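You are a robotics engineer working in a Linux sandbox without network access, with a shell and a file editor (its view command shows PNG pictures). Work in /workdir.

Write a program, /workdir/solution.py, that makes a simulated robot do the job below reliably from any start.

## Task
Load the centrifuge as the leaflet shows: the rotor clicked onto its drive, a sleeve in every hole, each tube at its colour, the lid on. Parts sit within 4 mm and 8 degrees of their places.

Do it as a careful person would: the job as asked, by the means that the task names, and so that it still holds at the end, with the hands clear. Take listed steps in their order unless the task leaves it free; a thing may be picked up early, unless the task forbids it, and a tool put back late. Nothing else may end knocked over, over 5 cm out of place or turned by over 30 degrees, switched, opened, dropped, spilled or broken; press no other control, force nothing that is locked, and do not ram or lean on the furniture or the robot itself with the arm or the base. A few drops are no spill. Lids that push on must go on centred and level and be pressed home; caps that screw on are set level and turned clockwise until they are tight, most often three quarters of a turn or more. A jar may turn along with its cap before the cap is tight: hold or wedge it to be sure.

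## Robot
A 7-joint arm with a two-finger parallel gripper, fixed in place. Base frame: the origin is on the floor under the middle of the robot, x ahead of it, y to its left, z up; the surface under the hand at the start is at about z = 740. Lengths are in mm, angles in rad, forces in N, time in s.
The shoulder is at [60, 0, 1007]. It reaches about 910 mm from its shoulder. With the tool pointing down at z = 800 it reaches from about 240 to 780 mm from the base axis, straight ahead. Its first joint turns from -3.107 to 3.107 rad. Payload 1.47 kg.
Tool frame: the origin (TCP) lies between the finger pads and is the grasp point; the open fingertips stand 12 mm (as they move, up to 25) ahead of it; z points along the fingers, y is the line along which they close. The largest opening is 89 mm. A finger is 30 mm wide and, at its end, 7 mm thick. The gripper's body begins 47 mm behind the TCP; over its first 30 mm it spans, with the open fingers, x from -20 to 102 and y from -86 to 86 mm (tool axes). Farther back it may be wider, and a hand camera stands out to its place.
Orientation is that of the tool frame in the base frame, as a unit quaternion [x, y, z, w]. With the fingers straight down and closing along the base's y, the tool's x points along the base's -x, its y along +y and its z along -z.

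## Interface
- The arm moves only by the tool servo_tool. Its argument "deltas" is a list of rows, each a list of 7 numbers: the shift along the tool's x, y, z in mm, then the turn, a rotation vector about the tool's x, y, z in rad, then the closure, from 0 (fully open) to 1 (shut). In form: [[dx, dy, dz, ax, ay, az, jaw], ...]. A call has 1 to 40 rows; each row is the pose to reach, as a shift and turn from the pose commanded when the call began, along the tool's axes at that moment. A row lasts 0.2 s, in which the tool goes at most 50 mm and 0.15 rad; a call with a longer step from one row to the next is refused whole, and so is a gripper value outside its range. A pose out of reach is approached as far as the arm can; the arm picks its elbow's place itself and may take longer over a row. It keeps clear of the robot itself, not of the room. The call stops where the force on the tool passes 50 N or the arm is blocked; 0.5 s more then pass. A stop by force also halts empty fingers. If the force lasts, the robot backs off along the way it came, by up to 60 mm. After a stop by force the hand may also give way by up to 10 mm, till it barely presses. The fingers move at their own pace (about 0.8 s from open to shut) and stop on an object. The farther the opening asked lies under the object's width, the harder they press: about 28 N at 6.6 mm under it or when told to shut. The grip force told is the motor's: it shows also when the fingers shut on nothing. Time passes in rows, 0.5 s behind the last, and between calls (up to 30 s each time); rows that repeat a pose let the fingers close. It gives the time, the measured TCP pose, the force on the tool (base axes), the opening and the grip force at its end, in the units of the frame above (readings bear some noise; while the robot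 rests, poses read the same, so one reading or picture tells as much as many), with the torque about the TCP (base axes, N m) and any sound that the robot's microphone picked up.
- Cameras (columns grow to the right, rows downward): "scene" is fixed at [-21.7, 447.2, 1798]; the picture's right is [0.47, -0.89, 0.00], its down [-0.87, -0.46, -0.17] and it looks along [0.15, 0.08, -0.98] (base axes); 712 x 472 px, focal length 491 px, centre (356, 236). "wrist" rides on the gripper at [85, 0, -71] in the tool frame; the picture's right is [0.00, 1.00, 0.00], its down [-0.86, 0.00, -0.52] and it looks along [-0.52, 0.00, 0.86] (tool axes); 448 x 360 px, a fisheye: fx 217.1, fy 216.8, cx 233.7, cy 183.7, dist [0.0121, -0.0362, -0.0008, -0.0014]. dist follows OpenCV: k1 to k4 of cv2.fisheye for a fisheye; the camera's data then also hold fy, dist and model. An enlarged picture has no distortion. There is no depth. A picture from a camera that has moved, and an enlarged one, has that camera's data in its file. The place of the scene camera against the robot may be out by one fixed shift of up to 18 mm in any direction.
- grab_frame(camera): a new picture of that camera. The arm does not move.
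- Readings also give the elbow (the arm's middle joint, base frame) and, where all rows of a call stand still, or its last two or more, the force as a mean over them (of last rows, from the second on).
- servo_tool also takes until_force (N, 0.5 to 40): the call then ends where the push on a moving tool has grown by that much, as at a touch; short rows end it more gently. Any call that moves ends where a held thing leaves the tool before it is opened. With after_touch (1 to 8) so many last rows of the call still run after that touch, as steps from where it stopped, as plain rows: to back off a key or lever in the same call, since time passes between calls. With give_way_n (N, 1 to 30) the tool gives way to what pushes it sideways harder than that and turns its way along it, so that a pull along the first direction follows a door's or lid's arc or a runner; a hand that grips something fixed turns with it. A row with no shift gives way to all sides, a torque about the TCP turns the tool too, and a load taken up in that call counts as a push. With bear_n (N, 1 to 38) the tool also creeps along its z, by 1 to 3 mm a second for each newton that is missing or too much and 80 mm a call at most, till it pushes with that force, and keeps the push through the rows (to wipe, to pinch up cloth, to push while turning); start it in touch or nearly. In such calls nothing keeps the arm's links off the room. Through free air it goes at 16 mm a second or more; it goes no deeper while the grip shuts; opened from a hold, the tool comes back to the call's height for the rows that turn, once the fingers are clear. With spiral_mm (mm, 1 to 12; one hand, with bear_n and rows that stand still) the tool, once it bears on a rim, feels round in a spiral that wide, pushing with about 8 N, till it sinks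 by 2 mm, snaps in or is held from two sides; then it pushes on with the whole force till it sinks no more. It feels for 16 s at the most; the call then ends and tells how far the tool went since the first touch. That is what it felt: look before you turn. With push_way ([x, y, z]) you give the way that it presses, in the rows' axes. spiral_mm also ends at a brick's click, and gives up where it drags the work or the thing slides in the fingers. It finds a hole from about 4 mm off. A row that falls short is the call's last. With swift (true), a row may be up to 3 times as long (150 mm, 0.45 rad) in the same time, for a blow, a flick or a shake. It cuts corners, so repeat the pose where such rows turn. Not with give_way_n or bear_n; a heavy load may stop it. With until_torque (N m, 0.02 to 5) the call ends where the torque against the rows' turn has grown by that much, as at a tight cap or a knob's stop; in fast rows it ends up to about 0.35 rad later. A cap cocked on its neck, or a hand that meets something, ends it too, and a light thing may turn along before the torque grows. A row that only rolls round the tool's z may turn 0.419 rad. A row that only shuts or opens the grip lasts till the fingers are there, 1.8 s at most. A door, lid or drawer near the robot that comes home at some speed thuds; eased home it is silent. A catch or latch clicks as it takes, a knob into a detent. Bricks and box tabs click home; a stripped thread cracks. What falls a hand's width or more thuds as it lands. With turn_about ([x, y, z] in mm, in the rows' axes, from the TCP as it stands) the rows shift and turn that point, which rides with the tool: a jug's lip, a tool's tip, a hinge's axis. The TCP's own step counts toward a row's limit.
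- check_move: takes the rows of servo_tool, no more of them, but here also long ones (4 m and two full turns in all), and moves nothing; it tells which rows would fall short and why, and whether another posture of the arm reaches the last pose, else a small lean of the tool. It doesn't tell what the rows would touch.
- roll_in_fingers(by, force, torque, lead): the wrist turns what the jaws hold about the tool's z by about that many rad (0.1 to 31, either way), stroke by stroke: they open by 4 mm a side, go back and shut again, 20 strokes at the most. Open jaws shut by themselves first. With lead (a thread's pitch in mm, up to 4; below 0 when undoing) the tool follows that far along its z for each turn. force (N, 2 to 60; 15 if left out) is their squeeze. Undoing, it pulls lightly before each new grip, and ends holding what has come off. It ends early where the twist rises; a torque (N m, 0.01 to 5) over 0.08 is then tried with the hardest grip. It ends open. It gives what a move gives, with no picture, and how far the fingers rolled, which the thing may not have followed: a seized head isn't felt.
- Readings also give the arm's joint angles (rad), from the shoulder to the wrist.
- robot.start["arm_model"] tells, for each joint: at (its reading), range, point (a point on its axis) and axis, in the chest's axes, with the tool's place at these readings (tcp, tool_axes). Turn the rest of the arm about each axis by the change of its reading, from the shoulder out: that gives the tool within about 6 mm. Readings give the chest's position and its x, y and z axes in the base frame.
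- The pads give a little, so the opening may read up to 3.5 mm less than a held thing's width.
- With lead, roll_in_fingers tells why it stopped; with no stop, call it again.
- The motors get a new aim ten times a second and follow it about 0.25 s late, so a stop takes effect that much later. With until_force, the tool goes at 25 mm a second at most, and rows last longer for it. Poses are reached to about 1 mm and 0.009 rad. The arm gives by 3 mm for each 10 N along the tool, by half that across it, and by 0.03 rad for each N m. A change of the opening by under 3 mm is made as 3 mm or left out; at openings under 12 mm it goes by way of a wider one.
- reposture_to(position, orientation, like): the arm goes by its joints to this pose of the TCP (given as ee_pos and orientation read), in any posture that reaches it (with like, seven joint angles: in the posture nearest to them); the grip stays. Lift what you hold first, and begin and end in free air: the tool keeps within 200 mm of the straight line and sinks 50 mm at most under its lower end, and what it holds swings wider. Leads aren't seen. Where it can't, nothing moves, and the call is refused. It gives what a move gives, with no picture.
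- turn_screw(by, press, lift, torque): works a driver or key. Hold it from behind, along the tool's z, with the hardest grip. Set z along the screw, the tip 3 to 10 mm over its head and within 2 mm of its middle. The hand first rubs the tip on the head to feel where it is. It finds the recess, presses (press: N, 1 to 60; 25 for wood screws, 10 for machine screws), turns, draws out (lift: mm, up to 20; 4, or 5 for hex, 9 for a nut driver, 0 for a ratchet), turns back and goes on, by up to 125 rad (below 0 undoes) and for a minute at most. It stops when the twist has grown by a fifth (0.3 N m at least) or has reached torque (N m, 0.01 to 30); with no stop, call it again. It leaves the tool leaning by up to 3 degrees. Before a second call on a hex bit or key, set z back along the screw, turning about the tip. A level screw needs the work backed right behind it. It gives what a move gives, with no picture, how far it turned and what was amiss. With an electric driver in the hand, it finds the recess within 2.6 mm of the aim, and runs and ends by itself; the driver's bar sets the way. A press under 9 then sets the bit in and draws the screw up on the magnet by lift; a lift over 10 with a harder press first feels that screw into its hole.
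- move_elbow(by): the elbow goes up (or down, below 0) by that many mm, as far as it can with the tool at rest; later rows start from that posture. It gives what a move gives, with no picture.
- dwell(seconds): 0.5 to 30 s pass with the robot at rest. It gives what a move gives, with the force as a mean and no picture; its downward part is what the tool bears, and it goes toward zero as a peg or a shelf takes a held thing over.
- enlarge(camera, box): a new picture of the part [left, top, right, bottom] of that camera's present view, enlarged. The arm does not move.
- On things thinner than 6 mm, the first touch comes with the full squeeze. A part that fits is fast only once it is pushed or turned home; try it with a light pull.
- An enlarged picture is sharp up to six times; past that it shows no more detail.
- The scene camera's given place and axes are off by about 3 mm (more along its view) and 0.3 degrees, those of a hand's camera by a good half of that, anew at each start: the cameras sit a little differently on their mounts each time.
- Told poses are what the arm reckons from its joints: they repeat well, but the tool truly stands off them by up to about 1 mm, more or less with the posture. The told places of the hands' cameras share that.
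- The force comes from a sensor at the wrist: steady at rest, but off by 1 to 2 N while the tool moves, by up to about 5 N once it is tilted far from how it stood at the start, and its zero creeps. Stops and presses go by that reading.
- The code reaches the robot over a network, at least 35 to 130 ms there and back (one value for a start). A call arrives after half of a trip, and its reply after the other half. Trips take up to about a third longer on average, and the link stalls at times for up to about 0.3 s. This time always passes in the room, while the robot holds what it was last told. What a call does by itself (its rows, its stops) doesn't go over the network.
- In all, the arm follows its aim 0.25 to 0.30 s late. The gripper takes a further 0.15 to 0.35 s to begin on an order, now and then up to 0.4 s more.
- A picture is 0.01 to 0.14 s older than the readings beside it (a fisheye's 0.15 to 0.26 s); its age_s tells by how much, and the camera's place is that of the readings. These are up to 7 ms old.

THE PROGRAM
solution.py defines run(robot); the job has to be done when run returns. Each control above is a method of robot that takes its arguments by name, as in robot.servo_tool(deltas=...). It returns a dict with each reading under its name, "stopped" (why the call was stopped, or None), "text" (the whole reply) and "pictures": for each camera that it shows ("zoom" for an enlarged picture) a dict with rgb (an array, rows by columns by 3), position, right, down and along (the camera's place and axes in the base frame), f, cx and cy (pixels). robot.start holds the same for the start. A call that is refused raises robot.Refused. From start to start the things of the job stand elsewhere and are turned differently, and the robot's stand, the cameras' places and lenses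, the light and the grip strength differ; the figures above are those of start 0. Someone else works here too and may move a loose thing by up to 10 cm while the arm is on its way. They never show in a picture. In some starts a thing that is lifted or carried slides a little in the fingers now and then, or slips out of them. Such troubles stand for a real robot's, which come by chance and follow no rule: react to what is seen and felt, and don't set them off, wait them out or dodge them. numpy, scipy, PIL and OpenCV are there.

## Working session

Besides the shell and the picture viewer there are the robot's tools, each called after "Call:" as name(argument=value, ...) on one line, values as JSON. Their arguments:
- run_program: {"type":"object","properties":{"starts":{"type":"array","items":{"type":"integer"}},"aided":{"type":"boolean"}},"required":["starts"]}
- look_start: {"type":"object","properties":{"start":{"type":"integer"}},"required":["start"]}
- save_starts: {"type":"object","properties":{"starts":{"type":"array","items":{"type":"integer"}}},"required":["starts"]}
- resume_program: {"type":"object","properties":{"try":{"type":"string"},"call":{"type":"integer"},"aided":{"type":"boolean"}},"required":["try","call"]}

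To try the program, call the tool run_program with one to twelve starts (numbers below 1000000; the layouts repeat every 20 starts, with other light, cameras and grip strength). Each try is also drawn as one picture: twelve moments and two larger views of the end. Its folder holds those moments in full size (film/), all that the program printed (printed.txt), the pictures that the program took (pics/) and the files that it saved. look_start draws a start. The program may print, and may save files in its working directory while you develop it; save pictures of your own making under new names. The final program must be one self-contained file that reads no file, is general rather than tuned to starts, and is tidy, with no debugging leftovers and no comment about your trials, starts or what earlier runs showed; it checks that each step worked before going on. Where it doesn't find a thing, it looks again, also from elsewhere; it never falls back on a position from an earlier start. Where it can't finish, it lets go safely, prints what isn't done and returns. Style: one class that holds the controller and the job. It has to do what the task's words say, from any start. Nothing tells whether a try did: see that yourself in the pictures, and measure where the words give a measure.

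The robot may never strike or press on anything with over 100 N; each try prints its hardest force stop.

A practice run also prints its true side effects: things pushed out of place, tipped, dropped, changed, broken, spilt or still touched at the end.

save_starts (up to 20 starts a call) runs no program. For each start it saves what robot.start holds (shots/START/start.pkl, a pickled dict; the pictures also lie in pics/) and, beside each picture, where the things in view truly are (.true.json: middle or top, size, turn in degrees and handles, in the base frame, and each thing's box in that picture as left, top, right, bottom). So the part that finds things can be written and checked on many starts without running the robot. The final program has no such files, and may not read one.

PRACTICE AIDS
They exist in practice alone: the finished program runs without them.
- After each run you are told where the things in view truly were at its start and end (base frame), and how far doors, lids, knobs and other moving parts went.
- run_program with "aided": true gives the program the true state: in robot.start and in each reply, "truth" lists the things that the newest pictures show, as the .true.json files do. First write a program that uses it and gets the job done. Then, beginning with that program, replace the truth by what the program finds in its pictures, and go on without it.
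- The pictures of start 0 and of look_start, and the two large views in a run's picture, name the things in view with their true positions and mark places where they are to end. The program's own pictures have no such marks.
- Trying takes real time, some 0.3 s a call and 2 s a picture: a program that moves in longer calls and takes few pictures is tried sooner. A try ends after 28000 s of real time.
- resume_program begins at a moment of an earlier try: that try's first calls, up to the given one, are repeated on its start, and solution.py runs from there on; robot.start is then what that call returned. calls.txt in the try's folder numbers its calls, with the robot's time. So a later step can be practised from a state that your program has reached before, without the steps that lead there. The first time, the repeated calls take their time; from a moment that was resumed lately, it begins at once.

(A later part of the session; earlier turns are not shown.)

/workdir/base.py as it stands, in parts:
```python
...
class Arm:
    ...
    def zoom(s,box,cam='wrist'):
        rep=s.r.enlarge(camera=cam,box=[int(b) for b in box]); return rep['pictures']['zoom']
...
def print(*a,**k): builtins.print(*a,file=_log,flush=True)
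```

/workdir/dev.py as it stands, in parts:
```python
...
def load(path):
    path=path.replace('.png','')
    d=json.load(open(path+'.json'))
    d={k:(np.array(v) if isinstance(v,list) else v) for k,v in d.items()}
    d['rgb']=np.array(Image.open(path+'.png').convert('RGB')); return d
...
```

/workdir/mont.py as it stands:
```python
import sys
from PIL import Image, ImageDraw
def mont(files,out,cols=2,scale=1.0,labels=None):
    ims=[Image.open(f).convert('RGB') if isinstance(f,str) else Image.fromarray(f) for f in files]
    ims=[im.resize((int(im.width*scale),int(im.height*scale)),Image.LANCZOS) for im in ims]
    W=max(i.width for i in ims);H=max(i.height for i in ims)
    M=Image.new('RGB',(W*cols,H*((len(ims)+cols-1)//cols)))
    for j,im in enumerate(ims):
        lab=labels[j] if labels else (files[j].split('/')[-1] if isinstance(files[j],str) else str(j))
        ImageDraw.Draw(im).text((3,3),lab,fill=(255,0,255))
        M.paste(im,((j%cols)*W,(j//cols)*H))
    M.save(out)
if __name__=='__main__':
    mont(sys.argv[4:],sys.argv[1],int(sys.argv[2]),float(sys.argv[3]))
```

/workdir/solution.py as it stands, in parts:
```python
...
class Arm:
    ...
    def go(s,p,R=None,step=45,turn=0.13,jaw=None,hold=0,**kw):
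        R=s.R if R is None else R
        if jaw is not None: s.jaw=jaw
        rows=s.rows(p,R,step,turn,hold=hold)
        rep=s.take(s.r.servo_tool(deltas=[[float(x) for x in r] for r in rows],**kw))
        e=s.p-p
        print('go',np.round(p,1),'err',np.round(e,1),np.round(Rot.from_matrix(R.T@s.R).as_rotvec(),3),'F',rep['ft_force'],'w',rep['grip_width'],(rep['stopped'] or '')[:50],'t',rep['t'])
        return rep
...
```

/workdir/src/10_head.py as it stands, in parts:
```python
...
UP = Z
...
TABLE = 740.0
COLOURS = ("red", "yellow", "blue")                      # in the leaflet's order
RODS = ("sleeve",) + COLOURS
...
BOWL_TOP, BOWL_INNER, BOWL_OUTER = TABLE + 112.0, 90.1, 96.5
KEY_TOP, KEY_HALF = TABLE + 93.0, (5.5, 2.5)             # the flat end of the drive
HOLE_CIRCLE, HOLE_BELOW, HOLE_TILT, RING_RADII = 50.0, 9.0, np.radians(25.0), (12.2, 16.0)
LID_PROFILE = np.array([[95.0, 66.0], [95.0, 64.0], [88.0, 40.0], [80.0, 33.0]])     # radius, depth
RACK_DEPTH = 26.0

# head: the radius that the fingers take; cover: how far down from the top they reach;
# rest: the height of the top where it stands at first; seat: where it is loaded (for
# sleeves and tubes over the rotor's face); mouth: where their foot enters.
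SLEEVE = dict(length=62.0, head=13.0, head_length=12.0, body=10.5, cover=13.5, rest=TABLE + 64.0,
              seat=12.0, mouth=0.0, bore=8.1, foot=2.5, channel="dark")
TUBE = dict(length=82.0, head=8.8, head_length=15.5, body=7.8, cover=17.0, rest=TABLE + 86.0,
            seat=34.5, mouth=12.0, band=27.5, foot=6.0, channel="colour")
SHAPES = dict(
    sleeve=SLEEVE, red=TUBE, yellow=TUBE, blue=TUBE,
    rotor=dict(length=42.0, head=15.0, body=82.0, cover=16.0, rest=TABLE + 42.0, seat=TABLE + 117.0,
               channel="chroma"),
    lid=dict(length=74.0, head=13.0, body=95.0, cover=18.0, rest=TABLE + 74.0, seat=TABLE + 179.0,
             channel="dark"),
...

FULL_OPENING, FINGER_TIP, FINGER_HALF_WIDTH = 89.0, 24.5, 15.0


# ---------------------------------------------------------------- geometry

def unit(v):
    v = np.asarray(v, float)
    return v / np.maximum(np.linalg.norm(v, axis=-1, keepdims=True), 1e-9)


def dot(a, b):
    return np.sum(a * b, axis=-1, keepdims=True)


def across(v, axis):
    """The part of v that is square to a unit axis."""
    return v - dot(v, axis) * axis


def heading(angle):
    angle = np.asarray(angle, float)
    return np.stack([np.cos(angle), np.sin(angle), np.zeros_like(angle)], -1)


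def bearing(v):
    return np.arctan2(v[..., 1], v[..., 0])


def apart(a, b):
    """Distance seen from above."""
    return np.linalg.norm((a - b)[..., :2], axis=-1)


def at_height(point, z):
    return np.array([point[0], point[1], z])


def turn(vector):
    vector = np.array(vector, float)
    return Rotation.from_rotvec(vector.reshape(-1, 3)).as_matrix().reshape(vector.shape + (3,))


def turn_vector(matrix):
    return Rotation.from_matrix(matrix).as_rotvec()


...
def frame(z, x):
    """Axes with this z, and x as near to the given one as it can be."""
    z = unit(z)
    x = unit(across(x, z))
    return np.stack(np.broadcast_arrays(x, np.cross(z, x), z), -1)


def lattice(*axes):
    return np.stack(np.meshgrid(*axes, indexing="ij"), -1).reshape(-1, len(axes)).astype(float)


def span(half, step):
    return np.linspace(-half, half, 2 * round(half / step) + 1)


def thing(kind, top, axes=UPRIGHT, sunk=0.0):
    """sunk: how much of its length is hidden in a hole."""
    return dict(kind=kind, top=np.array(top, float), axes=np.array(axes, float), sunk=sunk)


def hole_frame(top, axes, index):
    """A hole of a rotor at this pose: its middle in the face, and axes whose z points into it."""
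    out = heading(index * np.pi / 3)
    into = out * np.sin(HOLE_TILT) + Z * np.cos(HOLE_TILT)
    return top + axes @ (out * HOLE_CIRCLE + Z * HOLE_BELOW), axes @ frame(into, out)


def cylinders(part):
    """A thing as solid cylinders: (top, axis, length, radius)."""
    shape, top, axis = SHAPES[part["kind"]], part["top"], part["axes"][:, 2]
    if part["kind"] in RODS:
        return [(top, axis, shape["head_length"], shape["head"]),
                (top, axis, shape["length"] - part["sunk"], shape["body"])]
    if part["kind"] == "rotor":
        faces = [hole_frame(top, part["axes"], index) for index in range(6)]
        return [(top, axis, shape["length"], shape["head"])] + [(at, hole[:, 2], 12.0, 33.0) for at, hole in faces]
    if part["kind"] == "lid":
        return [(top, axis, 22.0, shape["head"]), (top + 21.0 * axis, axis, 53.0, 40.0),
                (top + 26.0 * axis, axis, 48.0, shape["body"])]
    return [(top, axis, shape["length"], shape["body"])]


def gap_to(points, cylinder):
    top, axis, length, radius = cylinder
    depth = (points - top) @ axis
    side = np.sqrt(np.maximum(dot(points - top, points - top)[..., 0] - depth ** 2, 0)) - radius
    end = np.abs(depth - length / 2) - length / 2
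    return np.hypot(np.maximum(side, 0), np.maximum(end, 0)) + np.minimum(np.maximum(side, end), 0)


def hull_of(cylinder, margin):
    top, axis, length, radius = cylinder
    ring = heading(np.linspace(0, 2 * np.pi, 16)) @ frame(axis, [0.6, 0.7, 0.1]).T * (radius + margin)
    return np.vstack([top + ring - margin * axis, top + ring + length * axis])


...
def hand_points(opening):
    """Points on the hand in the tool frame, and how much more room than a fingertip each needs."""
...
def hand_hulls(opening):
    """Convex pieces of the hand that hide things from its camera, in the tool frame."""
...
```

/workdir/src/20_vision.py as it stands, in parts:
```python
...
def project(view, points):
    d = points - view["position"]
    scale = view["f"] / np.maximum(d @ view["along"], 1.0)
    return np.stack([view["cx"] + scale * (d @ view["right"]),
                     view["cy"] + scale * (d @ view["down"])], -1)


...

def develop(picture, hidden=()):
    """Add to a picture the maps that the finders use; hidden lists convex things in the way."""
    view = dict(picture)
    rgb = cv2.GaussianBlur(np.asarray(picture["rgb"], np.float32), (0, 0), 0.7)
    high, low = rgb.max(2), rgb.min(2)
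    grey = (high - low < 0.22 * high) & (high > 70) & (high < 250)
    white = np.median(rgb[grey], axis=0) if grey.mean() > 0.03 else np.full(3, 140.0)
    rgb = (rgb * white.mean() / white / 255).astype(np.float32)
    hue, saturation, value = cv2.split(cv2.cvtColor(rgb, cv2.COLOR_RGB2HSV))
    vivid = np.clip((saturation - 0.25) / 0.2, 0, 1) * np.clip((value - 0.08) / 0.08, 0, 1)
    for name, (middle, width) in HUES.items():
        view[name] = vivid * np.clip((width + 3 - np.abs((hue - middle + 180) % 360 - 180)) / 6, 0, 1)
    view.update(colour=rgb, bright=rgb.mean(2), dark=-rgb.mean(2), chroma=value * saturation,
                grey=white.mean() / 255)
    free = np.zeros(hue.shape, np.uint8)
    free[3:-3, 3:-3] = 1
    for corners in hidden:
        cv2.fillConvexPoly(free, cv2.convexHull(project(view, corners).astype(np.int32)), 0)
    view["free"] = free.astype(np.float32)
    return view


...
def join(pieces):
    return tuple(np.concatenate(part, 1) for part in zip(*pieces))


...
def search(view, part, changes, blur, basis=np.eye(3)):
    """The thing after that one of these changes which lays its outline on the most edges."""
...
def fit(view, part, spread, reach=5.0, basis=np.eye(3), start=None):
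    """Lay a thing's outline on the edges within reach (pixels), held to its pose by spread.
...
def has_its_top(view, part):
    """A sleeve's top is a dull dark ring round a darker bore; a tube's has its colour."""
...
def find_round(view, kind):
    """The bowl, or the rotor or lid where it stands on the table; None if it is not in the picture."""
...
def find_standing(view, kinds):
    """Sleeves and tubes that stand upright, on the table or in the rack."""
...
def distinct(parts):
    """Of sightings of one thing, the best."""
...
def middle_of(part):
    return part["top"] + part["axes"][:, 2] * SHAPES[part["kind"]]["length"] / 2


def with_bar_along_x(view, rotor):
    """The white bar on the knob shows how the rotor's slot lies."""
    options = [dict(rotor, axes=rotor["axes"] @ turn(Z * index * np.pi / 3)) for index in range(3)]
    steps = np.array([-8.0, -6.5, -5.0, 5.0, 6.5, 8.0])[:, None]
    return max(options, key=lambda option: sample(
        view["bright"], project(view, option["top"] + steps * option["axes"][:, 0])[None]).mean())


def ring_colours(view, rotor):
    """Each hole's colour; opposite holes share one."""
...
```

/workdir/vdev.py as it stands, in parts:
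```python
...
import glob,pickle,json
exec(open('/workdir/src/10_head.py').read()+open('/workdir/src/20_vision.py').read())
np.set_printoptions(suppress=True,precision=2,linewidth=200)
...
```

View /workdir/tmp/m0.png

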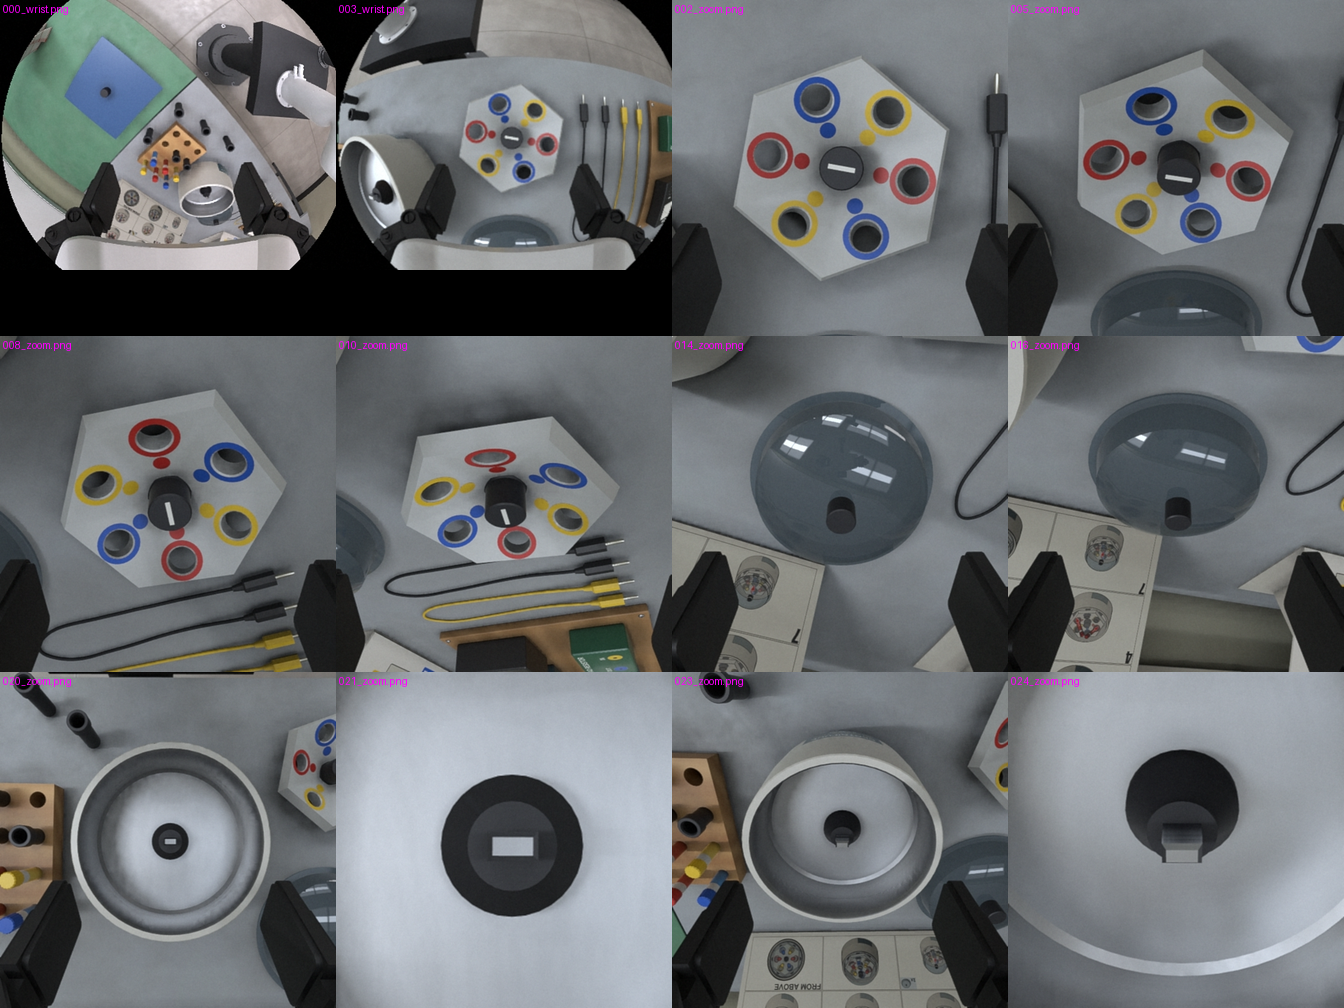

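View /workdir/tmp/m1.png

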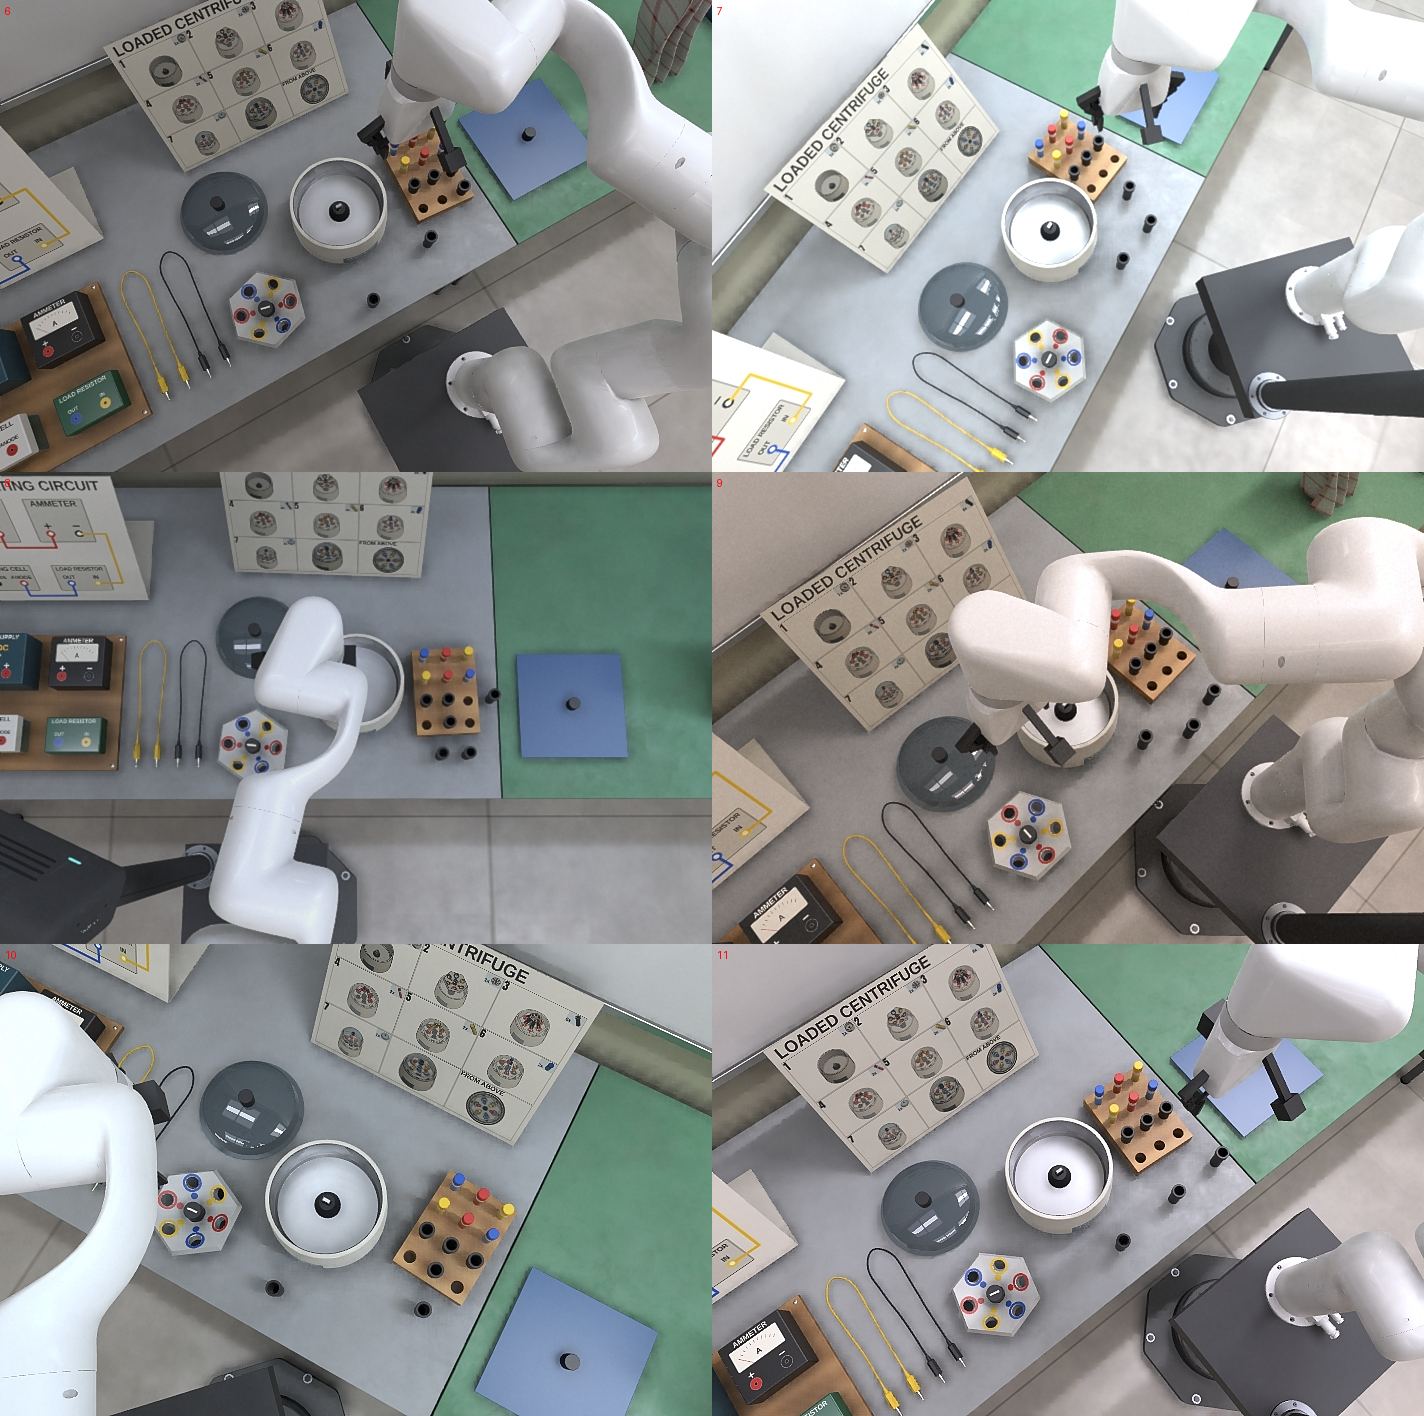

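```bash
cd /workdir; python3 mont.py tmp/m1.png 5 0.62 $(ls runs/00[67]_start13/pics/*_zoom.png | head -25) ; ls runs/00[67]_start13/pics/*_zoom.png | head -25 | tr '\n' ' '
```

```text
runs/006_start13/pics/040_zoom.png runs/006_start13/pics/045_zoom.png runs/006_start13/pics/048_zoom.png runs/006_start13/pics/051_zoom.png runs/006_start13/pics/054_zoom.png runs/007_start13/pics/062_zoom.png runs/007_start13/pics/067_zoom.png runs/007_start13/pics/070_zoom.png runs/007_start13/pics/073_zoom.png runs/007_start13/pics/076_zoom.png runs/007_start13/pics/081_zoom.png runs/007_start13/pics/086_zoom.png runs/007_start13/pics/090_zoom.png runs/007_start13/pics/092_zoom.png runs/007_start13/pics/096_zoom.png runs/007_start13/pics/102_zoom.png runs/007_start13/pics/106_zoom.png runs/007_start13/pics/110_zoom.png runs/007_start13/pics/113_zoom.png runs/007_start13/pics/116_zoom.png runs/007_start13/pics/121_zoom.png runs/007_start13/pics/125_zoom.png runs/007_start13/pics/128_zoom.png runs/007_start13/pics/131_zoom.png runs/007_start13/pics/133_zoom.png 
```

View /workdir/tmp/m1.png

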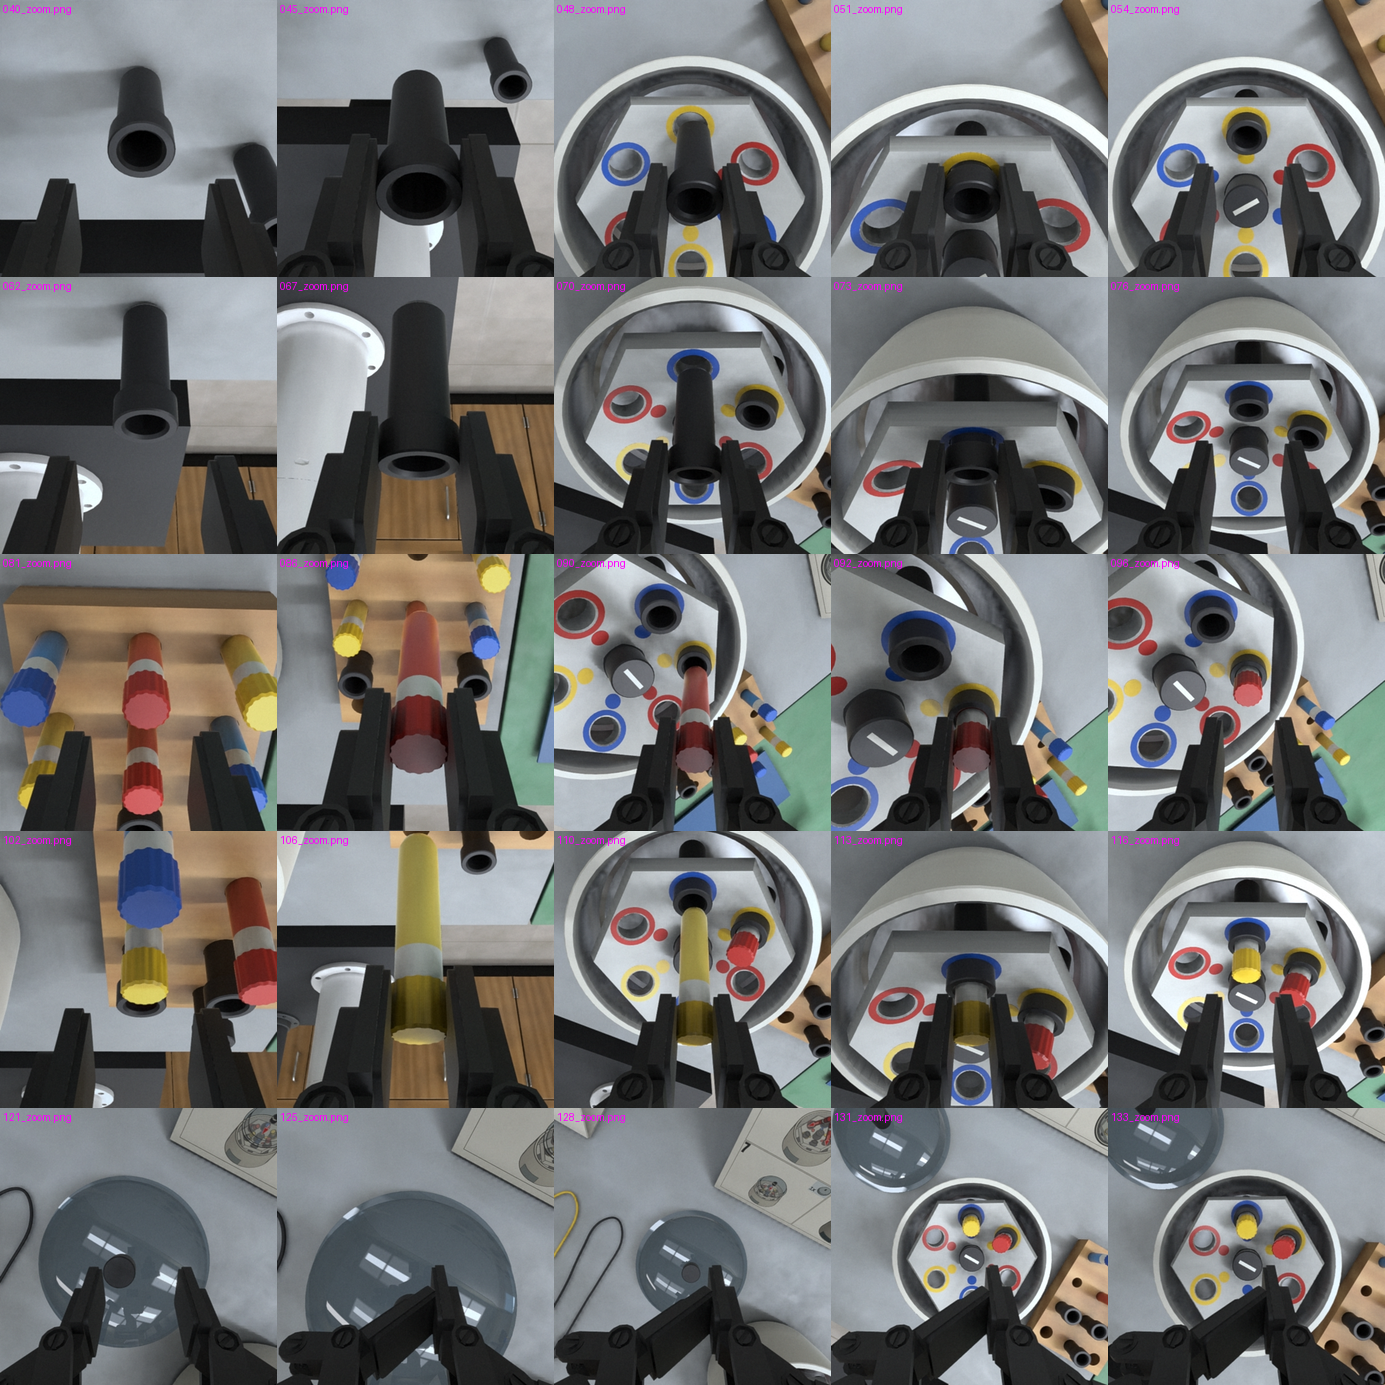

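```bash
cd /workdir; cat runs/005_start13/log.txt | cut -c1-220 | tail -32; python3 - <<'E'
import pickle,numpy as np,json,glob
from scipy.spatial.transform import Rotation as R
np.set_printoptions(suppress=True,precision=3,linewidth=200)
for s in range(0,20,3):
    st=pickle.load(open(f'shots/{s}/start.pkl','rb')); w=st['pictures']['wrist']; A=R.from_quat(st['orientation']).as_matrix()
    print(s,(w['position']-st['ee_pos'])@A,w['along']@A,w['right']@A,w['f'],w['cx'],w['cy'],w['rgb'].shape,st['chest position'])
for f in sorted(glob.glob('runs/003*/pics/*zoom.json'))[:8]:
    d=json.load(open(f)); print({k:d[k] for k in d if k not in('position','right','down','along')})
E
grep -n enlarge runs/003_start13/calls.txt | head -8; df -h . | tail -1
```

```text
go [445.   75.1 841. ] err [ 0.5  0.  24.9] [-0.002  0.    -0.008] F [-1.0, -0.5, 0.4] w 29.9 stopped in row 6: the force on the tool changed by t 23.7
   >> wrist_torque: [0.02, -0.05, 0.0]
   T centrifuge rotor [445.0, 75.0, 837.0] -90.0 0 [816.0, 858.0]
go [445.5  75.1 840.9] err [ 0.1 -0.3 23.7] [-0.002 -0.002  0.002] F [-1.2, -1.9, -1.3] w 29.9 stopped in row 8: the force on the tool changed by t 26.2
   >> wrist_torque: [-0.24, -0.05, -0.1] | heard: snap
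   T centrifuge rotor [445.0, 75.0, 836.0] -90.0 0 [815.0, 857.0]
go [445.6  74.8 839.6] err [ 1.5 -0.2 21.1] [0.004 0.008 0.   ] F [0.9, -2.0, -0.9] w 29.9 stopped in row 12: the force on the tool changed b t 29.4
   >> wrist_torque: [-0.36, -0.15, -0.21]
   T centrifuge rotor [445.0, 75.0, 836.0] -90.0 0 [815.0, 857.0]
go [447.1  74.6 866.7] err [ 0.   0.  -5.9] [0.004 0.008 0.   ] F [4.3, -0.9, -4.2] w 29.9 stopped in row 3: the force on the tool changed by t 30.8
   >> wrist_torque: [-0.03, -0.05, 0.03]
   T centrifuge rotor [445.0, 75.0, 836.0] -90.0 0 [815.0, 857.0]
width 45 45.2 0.1 [-0.2, 0.6, 1.4]
go [445.  75. 930.] err [-1.8  0.2 -0.1] [ 0.    -0.006  0.002] F [-0.4, 0.4, -0.3] w 45.2  t 34.6
   T centrifuge rotor [445.0, 75.0, 836.0] -90.0 0 [815.0, 857.0]
0 [ 85.358  -0.358 -71.172] [-0.516 -0.001  0.857] [0.    1.    0.001] 217.1 233.7 183.7 (360, 448, 3) [-0.2, 0.1, 1007.1]
3 [ 84.3   0.2 -71.2] [-0.518 -0.001  0.855] [0.001 1.    0.001] 217.1 233.7 183.7 (360, 448, 3) [0.1, 0.1, 1006.9]
6 [ 84.7   0.6 -71.2] [-0.517 -0.     0.856] [-0.  1.  0.] 217.1 233.7 183.7 (360, 448, 3) [0.2, 0.0, 1006.9]
9 [ 84.702  -0.731 -71.6  ] [-0.519 -0.001  0.855] [-0.001  1.     0.001] 217.1 233.7 183.7 (360, 448, 3) [0.1, -0.1, 1007.0]
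12 [ 84.   -0.5 -71.4] [-0.516  0.001  0.857] [ 0.001  1.    -0.001] 217.1 233.7 183.7 (360, 448, 3) [0.0, 0.0, 1007.0]
15 [ 85.3  -0.8 -71.4] [-0.518  0.002  0.855] [ 0.001  1.    -0.002] 217.1 233.7 183.7 (360, 448, 3) [-0.0, -0.1, 1007.1]
18 [ 84.9   0.9 -71.3] [-0.517 -0.     0.856] [-0.  1.  0.] 217.1 233.7 183.7 (360, 448, 3) [0.1, 0.0, 1007.0]
{'f': 430.8, 'cx': 224.3, 'cy': 223.2, 'age_s': 0.22}
{'f': 430.8, 'cx': 224.3, 'cy': 223.2, 'age_s': 0.245}
{'f': 430.8, 'cx': 224.3, 'cy': 223.2, 'age_s': 0.238}
{'f': 505.8, 'cx': 224.3, 'cy': 223.0, 'age_s': 0.247}
{'f': 369.7, 'cx': 224.3, 'cy': 223.1, 'age_s': 0.249}
{'f': 369.7, 'cx': 224.3, 'cy': 223.1, 'age_s': 0.248}
{'f': 315.0, 'cx': 224.3, 'cy': 223.2, 'age_s': 0.248}
{'f': 1207.8, 'cx': 224.9, 'cy': 222.3, 'age_s': 0.234}
2:2 2.4 s enlarge
5:5 4.7 s enlarge
7:7 7.9 s enlarge
9:9 9.7 s enlarge
12:12 13.3 s enlarge
14:14 15.0 s enlarge
17:17 19.2 s enlarge
18:18 19.4 s enlarge
/dev/vda        252G  1.5G   80G   2% /
```

```bash
cd /workdir; python3 - <<'E'
s=open('src/10_head.py').read()
s=s.replace("[95.0, 64.0], [88.0, 40.0], [80.0, 33.0]]","[95.0, 64.0], [84.0, 36.0]]")
s=s.replace('''# head: the radius that the fingers take; cover: how far down from the top they reach;''','''# head: the radius that the fingers take; pinch: how far under the top they take it;''')
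s=s.replace("cover=13.5","pinch=6.0").replace("cover=17.0","pinch=9.0").replace("cover=16.0","pinch=9.0").replace("cover=18.0","pinch=8.0")
s=s.replace('''FULL_OPENING, FINGER_TIP, FINGER_HALF_WIDTH = 89.0, 24.5, 15.0
''','''FULL_OPENING, FINGER_TIP, FINGER_HALF_WIDTH = 89.0, 24.5, 15.0
PAD_INSET = 7.0                                          # a thing is pinched this far inside the pads' edges
CAMERA_PLACE, CAMERA_PITCH = np.array([85.0, 0.0, -71.0]), 0.544      # in the tool frame
CLEAR_SIGHT = 0.21                                       # the pitch of the view past the fingers
COLUMN_RADIUS = 80.0                                     # the robot's own foot
HOVER = 40.0                                             # last look, over a grasp
LEAD_IN = 22.0                                           # last look, before a foot enters its place
SPINS = np.linspace(-np.pi, np.pi, 24, endpoint=False)
''')
s=s.replace('''def cylinders(part):
    """A thing as solid cylinders: (top, axis, length, radius)."""
    shape, top, axis = SHAPES[part["kind"]], part["top"], part["axes"][:, 2]
    if part["kind"] in RODS:
        return [(top, axis, shape["head_length"], shape["head"]),
                (top, axis, shape["length"] - part["sunk"], shape["body"])]
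    if part["kind"] == "rotor":
        faces = [hole_frame(top, part["axes"], index) for index in range(6)]
        return [(top, axis, shape["length"], shape["head"])] + [(at, hole[:, 2], 12.0, 33.0) for at, hole in faces]
    if part["kind"] == "lid":
        return [(top, axis, 22.0, shape["head"]), (top + 21.0 * axis, axis, 53.0, 40.0),
                (top + 26.0 * axis, axis, 48.0, shape["body"])]
    return [(top, axis, shape["length"], shape["body"])]


def gap_to(points, cylinder):
    top, axis, length, radius = cylinder
    depth = (points - top) @ axis
    side = np.sqrt(np.maximum(dot(points - top, points - top)[..., 0] - depth ** 2, 0)) - radius
    end = np.abs(depth - length / 2) - length / 2
    return np.hypot(np.maximum(side, 0), np.maximum(end, 0)) + np.minimum(np.maximum(side, end), 0)


def hull_of(cylinder, margin):
    top, axis, length, radius = cylinder
''','''def sunk_by(part, depth):
    """The same pose, farther along its own axis."""
    return dict(part, top=part["top"] + depth * part["axes"][:, 2])


def cylinders(part):
    """A thing as cylinders: (top, axis, length, radius)."""
    shape, top, axis = SHAPES[part["kind"]], part["top"], part["axes"][:, 2]
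    if part["kind"] in RODS:
        return [(top, axis, shape["head_length"], shape["head"]),
                (top, axis, shape["length"] - part["sunk"], shape["body"])]
    if part["kind"] == "rotor":
        faces = [hole_frame(top, part["axes"], index) for index in range(6)]
        return [(top, axis, shape["length"], shape["head"])] + [(at, hole[:, 2], 12.0, 33.0) for at, hole in faces]
    if part["kind"] == "lid":
        return [(top, axis, 22.0, shape["head"]), (top + 21.0 * axis, axis, 53.0, 40.0),
                (top + 26.0 * axis, axis, 48.0, shape["body"])]
    wall = heading(np.linspace(0, 2 * np.pi, 64, endpoint=False)) * (BOWL_INNER + BOWL_OUTER) / 2
    return [(top + step, axis, shape["length"], 6.0) for step in wall]


def gap_to(points, cylinder):
    top, axis, length, radius = cylinder
    offsets = points - top
    depth = offsets @ axis
    side = np.sqrt(np.maximum(np.einsum("...i,...i", offsets, offsets) - depth ** 2, 0)) - radius
    end = np.abs(depth - length / 2) - length / 2
    return np.hypot(np.maximum(side, 0), np.maximum(end, 0)) + np.minimum(np.maximum(side, end), 0)


def hull_of(cylinder, margin):
    top, axis, length, radius = cylinder
''')
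s=s.replace('''    wall = heading(np.linspace(0, 2 * np.pi, 64, endpoint=False)) * (BOWL_INNER + BOWL_OUTER) / 2
    return [(top + step, axis, shape["length"], 6.0) for step in wall]


def gap_to(points, cylinder):
    top, axis, length, radius = cylinder
    offsets = points - top
    depth = offsets @ axis
    side = np.sqrt(np.maximum(np.einsum("...i,...i", offsets, offsets) - depth ** 2, 0)) - radius
''','''    return [(top, axis, shape["length"], shape["body"], BOWL_INNER)]


def gap_to(points, top, axis, length, radius, hollow=-np.inf):
    """How far points lie outside a cylinder."""
    offsets = points - top
    depth = offsets @ axis
    out = np.sqrt(np.maximum(np.einsum("...i,...i", offsets, offsets) - depth ** 2, 0))
    side = np.maximum(out - radius, hollow - out)
''')
s=s.replace('''def hull_of(cylinder, margin):
    top, axis, length, radius = cylinder
''','''def hull_of(cylinder, margin):
    top, axis, length, radius = cylinder[:4]
''')
s=s.rstrip()+'''


def grip_on(kind, pitch, offset):
    """A thing's pose in the tool frame, pinched at this x with the tool pitched against it."""
    axes = turn(-pitch * Y)
    return thing(kind, np.array([offset, 0.0, FINGER_TIP - PAD_INSET]) - SHAPES[kind]["pinch"] * axes[:, 2], axes)


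def finger_reach(grip):
    """How far down a held thing the fingers' farthest corner lies."""
    corners = lattice([-FINGER_HALF_WIDTH, FINGER_HALF_WIDTH], [0.0], [FINGER_TIP])
    return ((corners - grip["top"]) @ grip["axes"][:, 2]).max()


def tool_poses(grip, goal, spins):
    """The tool's poses that have a gripped thing at a goal, spun about its axis by these angles."""
    axes = goal["axes"] @ turn(np.outer(spins, Z)) @ grip["axes"].T
    return goal["top"] - axes @ grip["top"], axes


# ---------------------------------------------------------------- the arm's joints

def arm_of(start):
    model, origin, chest = start["arm_model"], np.array(start["chest position"]), np.array(start["chest axes"])
    return dict(at=np.array(model["at"]), range=np.array(model["range"]), pivots=origin + model["point"] @ chest,
                shafts=unit(model["axis"] @ chest), tcp=origin + model["tcp"] @ chest,
                tool=Rotation.from_matrix((model["tool_axes"] @ chest).T).as_matrix())


def forward(arm, joints):
    """For rows of joint angles: the tool's place and axes, and each joint's pivot and shaft."""
    axes, shift, pivots, shafts = np.tile(np.eye(3), (len(joints), 1, 1)), np.zeros(3), [], []
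    for pivot, shaft, angles in zip(arm["pivots"], arm["shafts"], (joints - arm["at"]).T):
        pivots.append(axes @ pivot + shift)
        shafts.append(axes @ shaft)
        axes = axes @ turn(np.outer(angles, shaft))
        shift = pivots[-1] - axes @ pivot
    return axes @ arm["tcp"] + shift, axes @ arm["tool"], np.stack(pivots, 1), np.stack(shafts, 1)


def solve(arm, positions, axes):
    """Joint angles for tool poses, the elbow upright, and their margin to limits (below 0: out of reach)."""
    joints = np.tile([0.0, 0.1, 0.0, 1.6, 0.0, 1.4, 0.0], (len(positions), 1))
    joints[:, 0] = bearing(positions - arm["pivots"][0])
    joints[:, 6] = joints[:, 0] - bearing(axes[..., 0] + axes[..., 1] @ turn(Z * np.pi / 2))
    for _ in range(20):
        tcp, tool, pivots, shafts = forward(arm, joints)
        error = np.hstack([(positions - tcp) / 300, turn_vector(axes @ tool.swapaxes(1, 2))])
        slopes = np.concatenate([np.cross(shafts, tcp[:, None] - pivots) / 300, shafts], -1)
        slopes[:, 2] = 0
        step = (slopes @ np.linalg.solve(slopes.swapaxes(1, 2) @ slopes + 1e-3 * np.eye(6), error[..., None]))[..., 0]
        joints += step / np.maximum(np.abs(step).max(1, keepdims=True) / 0.5, 1)
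    joints = (joints + np.pi) % (2 * np.pi) - np.pi
    margins = np.column_stack([joints - arm["range"][:, 0] - 0.1, arm["range"][:, 1] - joints - 0.1,
                               joints[:, 3] - 0.65, np.abs(joints[:, 5]) - 0.05, 2.0 - np.abs(joints[:, 4])])
    return joints, np.where(np.linalg.norm(error, axis=1) < 3e-3, margins.min(1), -1.0)


'''
open('src/10_head.py','w').write(s)
E
cat > src/30_robot.py <<'E'
# ---------------------------------------------------------------- the robot and its job

class CentrifugeLoader:
    """Moves the arm, keeps track of what it has seen, and does the leaflet's steps.

    A step that goes wrong raises RuntimeError; load() then tries it again.
    """

    def __init__(self, robot):
        self.robot = robot
        self.arm = arm_of(robot.start)
        self.lens = robot.start["pictures"]["wrist"]
        self.camera_error = np.zeros(3)          # the camera's true place less its told one, in the tool frame
        self.jaw = 0.0
        self.refused = []                        # poses that the arm would not go to
        self.bowl = self.key = self.rotor = None
        self.loose, self.loaded = [], []         # things seen on the bench, things in the rotor
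        self.held = self.origin = None           # the thing in the fingers (tool frame), and where it stood
        self.note(robot.start)
        self.aim = (self.position, self.axes)    # the pose last commanded

    # ------------------------------------------------------------ moving

    def note(self, reply):
        self.position = np.array(reply["ee_pos"], float)
        self.axes = Rotation.from_quat(reply["orientation"]).as_matrix()
        self.width = reply["grip_width"]
        return reply

    def arrived(self, reply, position, axes):
        """Take in the reply to a move, and make sure that a held thing is still there."""
        self.note(reply)
        self.aim = (self.position, self.axes) if reply["stopped"] else (position, axes)
        if self.held is not None and self.width < 2 * SHAPES[self.held["kind"]]["body"] * 0 + 2 * SHAPES[self.held["kind"]]["head"] - 6.0:
            self.held = None
            raise RuntimeError("it left the fingers")
        return reply

    def move(self, position, axes=None, step=40.0, **options):
        """Go in a straight line, at most step mm a row."""
        start, start_axes = self.aim
        axes = start_axes if axes is None else axes
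        shift, twist = (position - start) @ start_axes, turn_vector(start_axes.T @ axes)
        count = min(int(max(np.linalg.norm(shift) / step, np.linalg.norm(twist) / 0.12)) + 1, 40)
        rows = [np.r_[np.r_[shift, twist] * (row + 1) / count, self.jaw].tolist() for row in range(count)]
        return self.arrived(self.robot.servo_tool(deltas=rows, **options), position, axes)

    def glide(self, position, axes=None):
        """A move through free air, which has to get there."""
        reply = self.move(position, axes)
        if np.linalg.norm(self.position - position) > 6.0:
            raise RuntimeError(f"the arm fell short ({reply['stopped']})")

    def set_opening(self, opening):
        self.jaw = float(np.clip(1 - opening / FULL_OPENING, 0, 1))
        self.arrived(self.robot.servo_tool(deltas=[[0.0] * 6 + [self.jaw]] * 3), *self.aim)

    def carrying_height(self, grip):
        """The TCP's height at which the hand, and what it holds, pass over everything."""
        highest = max([BOWL_TOP] + [part["top"][2] for part in self.loaded])
        return highest + 60.0 + (0.0 if grip is None else SHAPES[grip["kind"]]["length"] - 10.0)

    def rise(self):
        height = self.carrying_height(self.held)
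        if self.position[2] < height - 5.0:
            self.glide(at_height(self.aim[0], height))

    def travel(self, position, axes):
        """Go up, across by the joints into an easy posture, and down to a pose."""
        self.rise()
        high = at_height(position, max(position[2], self.carrying_height(self.held)))
        joints, _ = solve(self.arm, high[None], axes[None])
        try:
            reply = self.robot.reposture_to(position=high.tolist(), like=joints[0].tolist(),
                                            orientation=Rotation.from_matrix(axes).as_quat().tolist())
        except self.robot.Refused as refusal:
            self.refused.append((position, axes))
            raise RuntimeError(f"the arm would not go there ({refusal})") from refusal
        self.arrived(reply, high, axes)
        if np.linalg.norm(self.position - position) > 2.0:
            self.glide(position, axes)

    # ------------------------------------------------------------ choosing poses

    def obstacles(self):
        things = [part for part in [self.bowl, self.rotor] + self.loose + self.loaded if part is not None]
        column = (at_height(self.arm["pivots"][0], TABLE), UP, 400.0, COLUMN_RADIUS)
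        return [column] + [cylinder for part in things for cylinder in cylinders(part)]

    def ease(self, positions, axes, heights):
        """The joints' margin for tool poses at several heights, all in one posture."""
        joints, margins = zip(*(solve(self.arm, positions + lift[:, None] * UP, axes) for lift in heights))
        ease = np.where(np.ptp(joints, axis=0).max(1) < 1.2, np.min(margins, axis=0), -1.0)
        for position, refused_axes in self.refused:
            alike = np.linalg.norm(axes - refused_axes, axis=(1, 2)) < 0.7
            ease[alike & (apart(positions, position) < 60.0)] = -1.0
        return ease

    def best_pose(self, grip, goal, spins, way, opening):
        """The best of the tool's poses that have a gripped thing at a goal, reached along way.

        Gives its merit too: below 0 it will not do, and from 5 on the hand and the joints have room.
        """
        positions, axes = tool_poses(grip, goal, spins)
        points, room = hand_points(opening)
        points = positions[:, None] + points @ axes.swapaxes(1, 2)
        points = np.stack([points - back * way for back in (0.0, 12.0, 30.0)])
        gaps = points[..., 2] - TABLE
        for cylinder in self.obstacles():
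            if apart(cylinder[0], goal["top"]) < 170.0 + cylinder[3]:
                gaps = np.minimum(gaps, gap_to(points, *cylinder))
        clearance = (gaps - room).min((0, 2))
        lifts = self.carrying_height(grip) - positions[:, 2]
        ease = self.ease(positions, axes, [0 * lifts, lifts])
        merit = np.minimum(clearance, 30.0 * ease)
        wrist = np.abs(turn_vector(axes @ self.axes.T)[:, 2])
        best = np.argmax(np.minimum(merit, 6.0) + 0.1 * np.minimum(clearance, 12.0) - 0.05 * wrist)
        return merit[best], positions[best], axes[best]

    def plan_placing(self, grip, goal):
        """The pose in which the fingers let go of a thing at a goal, and its merit."""
        shape = SHAPES[grip["kind"]]
        if grip["kind"] in RODS:
            goal = sunk_by(goal, -self.free_fall(grip))
        spins = [0.0, np.pi] if grip["kind"] == "rotor" else SPINS
        return self.best_pose(grip, goal, spins, goal["axes"][:, 2], 2 * shape["head"] + 6.0)

    @staticmethod
    def free_fall(grip):
        """A sleeve or tube slides the last bit home by itself, so that the fingers stay clear."""
        shape = SHAPES[grip["kind"]]
        return max(1.5, shape["mouth"] + finger_reach(grip) + 2.5 - shape["seat"])

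    def plan_grasp(self, part, goal):
        """The grip, and the tool's pose for it, that suit both where a thing is and where it goes."""
        kind, options = part["kind"], []
        pitches = (-0.2, 0.0, -0.44, 0.2, 0.44, -0.65, 0.65) if kind in RODS else (0.0, 0.2, 0.44, 0.65, -0.44)
        for pitch in pitches:
            grip = grip_on(kind, pitch, np.clip(-20.0 * np.sin(pitch), -8.0, 8.0))
            merit, position, axes = self.best_pose(grip, part, SPINS, -UP, 2 * SHAPES[kind]["head"] + 14.0)
            if kind != "rotor":
                merit = min(merit, self.plan_placing(grip, goal)[0])
            options.append((merit, self.in_tool(part, position, axes), position, axes))
            if merit > 3.5:
                break
        return max(options, key=lambda option: option[0])

    @staticmethod
    def in_tool(part, position, axes):
        return thing(part["kind"], (part["top"] - position) @ axes, axes.T @ part["axes"])

    def in_base(self, grip):
        return thing(grip["kind"], self.position + self.axes @ grip["top"], self.axes @ grip["axes"])

    # ------------------------------------------------------------ looking

    def look(self, point, half_width, hidden=()):
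        """An enlarged wrist picture of so many mm round a point; hidden lists things in the way."""
        self.arrived(self.robot.dwell(seconds=0.5), *self.aim)
        up, right, ahead = ((point - self.position) @ self.axes - CAMERA_PLACE) @ turn(-CAMERA_PITCH * Y)
        lens, (rows, columns) = self.lens, self.lens["rgb"].shape[:2]
        centre = [lens["cx"], lens["cy"]] + lens["f"] * np.arctan2(np.hypot(up, right), ahead) * unit([right, -up])
        half = np.clip(lens["f"] * np.arctan(half_width / np.linalg.norm([up, right, ahead])), 38, 140)
        centre = np.clip(centre, half, [columns - half, rows - half])
        box = np.r_[centre - half, centre + half].round().astype(int).tolist()
        picture = dict(self.robot.enlarge(camera="wrist", box=box)["pictures"]["zoom"])
        picture["position"] = picture["position"] + self.axes @ self.camera_error
        hulls = [self.position + hull @ self.axes.T for hull in hand_hulls(self.width)]
        return develop(picture, hulls + list(hidden))

    def go_over(self, point, distance, spins=SPINS[::2]):
        """Bring the camera so far from a point, as straight over it as the arm can."""
        outward = bearing(point - self.arm["pivots"][0])
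        leans, spins = lattice([0.0, 0.2, 0.4, 0.6, 0.8], spins).T
        sights = np.sin(leans)[:, None] * heading(outward) - np.cos(leans)[:, None] * UP
        axes = frame(sights, heading(outward + spins)) @ turn(CLEAR_SIGHT * Y)
        positions = point - distance * sights - axes @ CAMERA_PLACE
        ease = self.ease(positions, axes, [0 * leans])
        ease[apart(positions, self.arm["pivots"][0]) < COLUMN_RADIUS + 120.0] = -1.0
        wrist = np.abs(turn_vector(axes @ self.axes.T)[:, 2])
        best = np.argmax(10.0 * np.minimum(ease, 0.15) - leans - 0.02 * wrist)
        if ease[best] < 0:
            return False
        self.travel(positions[best], axes[best])
        return True

    def view_over(self, place):
        """A wide picture of a place on the bench; None where the arm cannot take one."""
        point = at_height(place, TABLE + 60.0)
        try:
            return self.look(point, 205.0) if self.go_over(point, 380.0) else None
        except RuntimeError:
            return None

    def find_bowl(self):
        """Look first where the scene camera points, then all round the robot."""
        scene = self.robot.start["pictures"]["scene"]
        first = scene["position"] + scene["along"] * (TABLE - scene["position"][2]) / scene["along"][2]
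        others = [reach * heading(angle) for reach in (420.0, 640.0) for angle in span(1.8, 0.45)]
        for place in [first] + sorted(others, key=lambda place: apart(place, first)):
            view = self.view_over(place)
            self.bowl = None if view is None else find_round(view, "bowl")
            if self.bowl is not None:
                return
        raise RuntimeError("the centrifuge was not found")

    def measure_bowl(self):
        """The rim, seen with the hand turned three ways, gives its middle and the camera's true place."""
        rows, seen = [0.1 * np.eye(5)[2:]], [np.zeros(3)]
        for spin in (-2.0, 2.0, 0.0):
            if self.go_over(self.bowl["top"], 230.0, spin + span(0.3, 0.3)):
                view = self.look(self.bowl["top"], 118.0)
                rim = search(view, self.bowl, lattice(span(8, 2), span(8, 2), span(6, 3), [0], [0], [0]), 1.5)
                rim = fit(view, rim, [5, 5, 5, 0, 0, 0])
                if rim["support"] > 0.6:
                    rows.append(np.hstack([np.eye(3)[:, :2], -self.axes]))
                    seen.append(rim["top"] - BOWL_TOP * UP)
        if len(rows) < 3:
            raise RuntimeError("the centrifuge's rim was not seen well")
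        answer = np.linalg.lstsq(np.vstack(rows), np.concatenate(seen), rcond=None)[0]
        self.bowl, self.camera_error = thing("bowl", at_height(answer, BOWL_TOP)), self.camera_error + answer[2:]

    def measure_key(self):
        """How the flat end of the drive lies."""
        key = thing("key", at_height(self.bowl["top"], KEY_TOP))
        for spin in (0.0, 1.2, -1.2):
            if self.go_over(key["top"], 200.0, spin + span(0.3, 0.3)):
                view = self.look(key["top"], 30.0)
                turned = search(view, key, lattice(span(2, 0.5), span(2, 0.5), [0], [0], [0], span(1.6, 0.08)), 2.0)
                turned = fit(view, turned, [1, 1, 3, 0, 0, 0.1])
                if turned["support"] > 0.6:
                    self.key = dict(key, axes=turned["axes"])
                    return
        raise RuntimeError("the drive was not seen well")

    def look_over(self, place):
        """Renew what is known of the things round a place."""
        view = self.view_over(place)
        if view is None:
            return
        wanted = ("lid",) if self.rotor is not None else ("lid", "rotor")
        found = find_standing(view, RODS) + [find_round(view, kind) for kind in wanted]
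        found = [part for part in found if part is not None and apart(part["top"], self.bowl["top"]) > BOWL_OUTER]
        self.loose = distinct(found + [part for part in self.loose if apart(part["top"], place) > 115.0])

    def survey(self, turned=0.0):
        """Look over the bench all round the bowl."""
        outward = bearing(self.bowl["top"] - self.arm["pivots"][0])
        for angle in np.arange(6) * np.pi / 3 + turned:
            self.look_over(self.bowl["top"] + 230.0 * heading(outward + angle))

    def look_closely(self, part):
        """A thing as seen from just over it; None if it is not where it was."""
        kind, shape = part["kind"], SHAPES[part["kind"]]
        view = self.look(middle_of(part), 60.0 if kind in RODS else shape["body"] + 25.0)
        spins = span(0.12, 0.04) if kind == "rotor" else [0]
        part = search(view, part, lattice(span(7, 1), span(7, 1), [0], [0], [0], spins), 2.0)
        part = fit(view, part, [3, 3, 2 if kind == "sleeve" else 0.5, 0, 0, 0.05 * (kind == "rotor")], 6.0)
        if part["support"] < 0.5 or kind in RODS and not has_its_top(view, part):
            return None
        return with_bar_along_x(view, part) if kind == "rotor" else part

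    def measure_held(self, view):
        """How the held thing lies in the fingers; it may have slid or swung there."""
        part = self.in_base(self.held)
        spin = 0.03 * (part["kind"] == "rotor")
        slid = search(view, part, lattice(span(6, 1.5), [0], span(6, 1.5), [0], span(0.24, 0.04), [0]), 2.5, self.axes)
        options = [fit(view, part, [3, 0.5, 3, 0.01, 0.1, spin], 6.0, self.axes, start) for start in (part, slid)]
        best = options[1] if options[1]["support"] > options[0]["support"] + 0.05 else options[0]
        if best["support"] > 0.45:
            self.held = self.in_tool(best, self.position, self.axes)
        return best["support"] > 0.45

    def rods_in_view(self):
        rods = self.loaded + ([self.in_base(self.held)] if self.held is not None else [])
        knob = (self.rotor["top"], -UP, 22.0, SHAPES["rotor"]["head"])
        return [hull_of(cylinder, 1.0) for cylinder in [knob] + [c for rod in rods for c in cylinders(rod)]]

    # ------------------------------------------------------------ taking things

    def choose(self, kind, goal):
        """A thing of this kind that the hand can take, and the plan for it."""
        for turned in (None, 0.0, np.pi / 6):
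            if turned is not None:
                self.survey(turned)
            parts = [part for part in self.loose if part["kind"] == kind]
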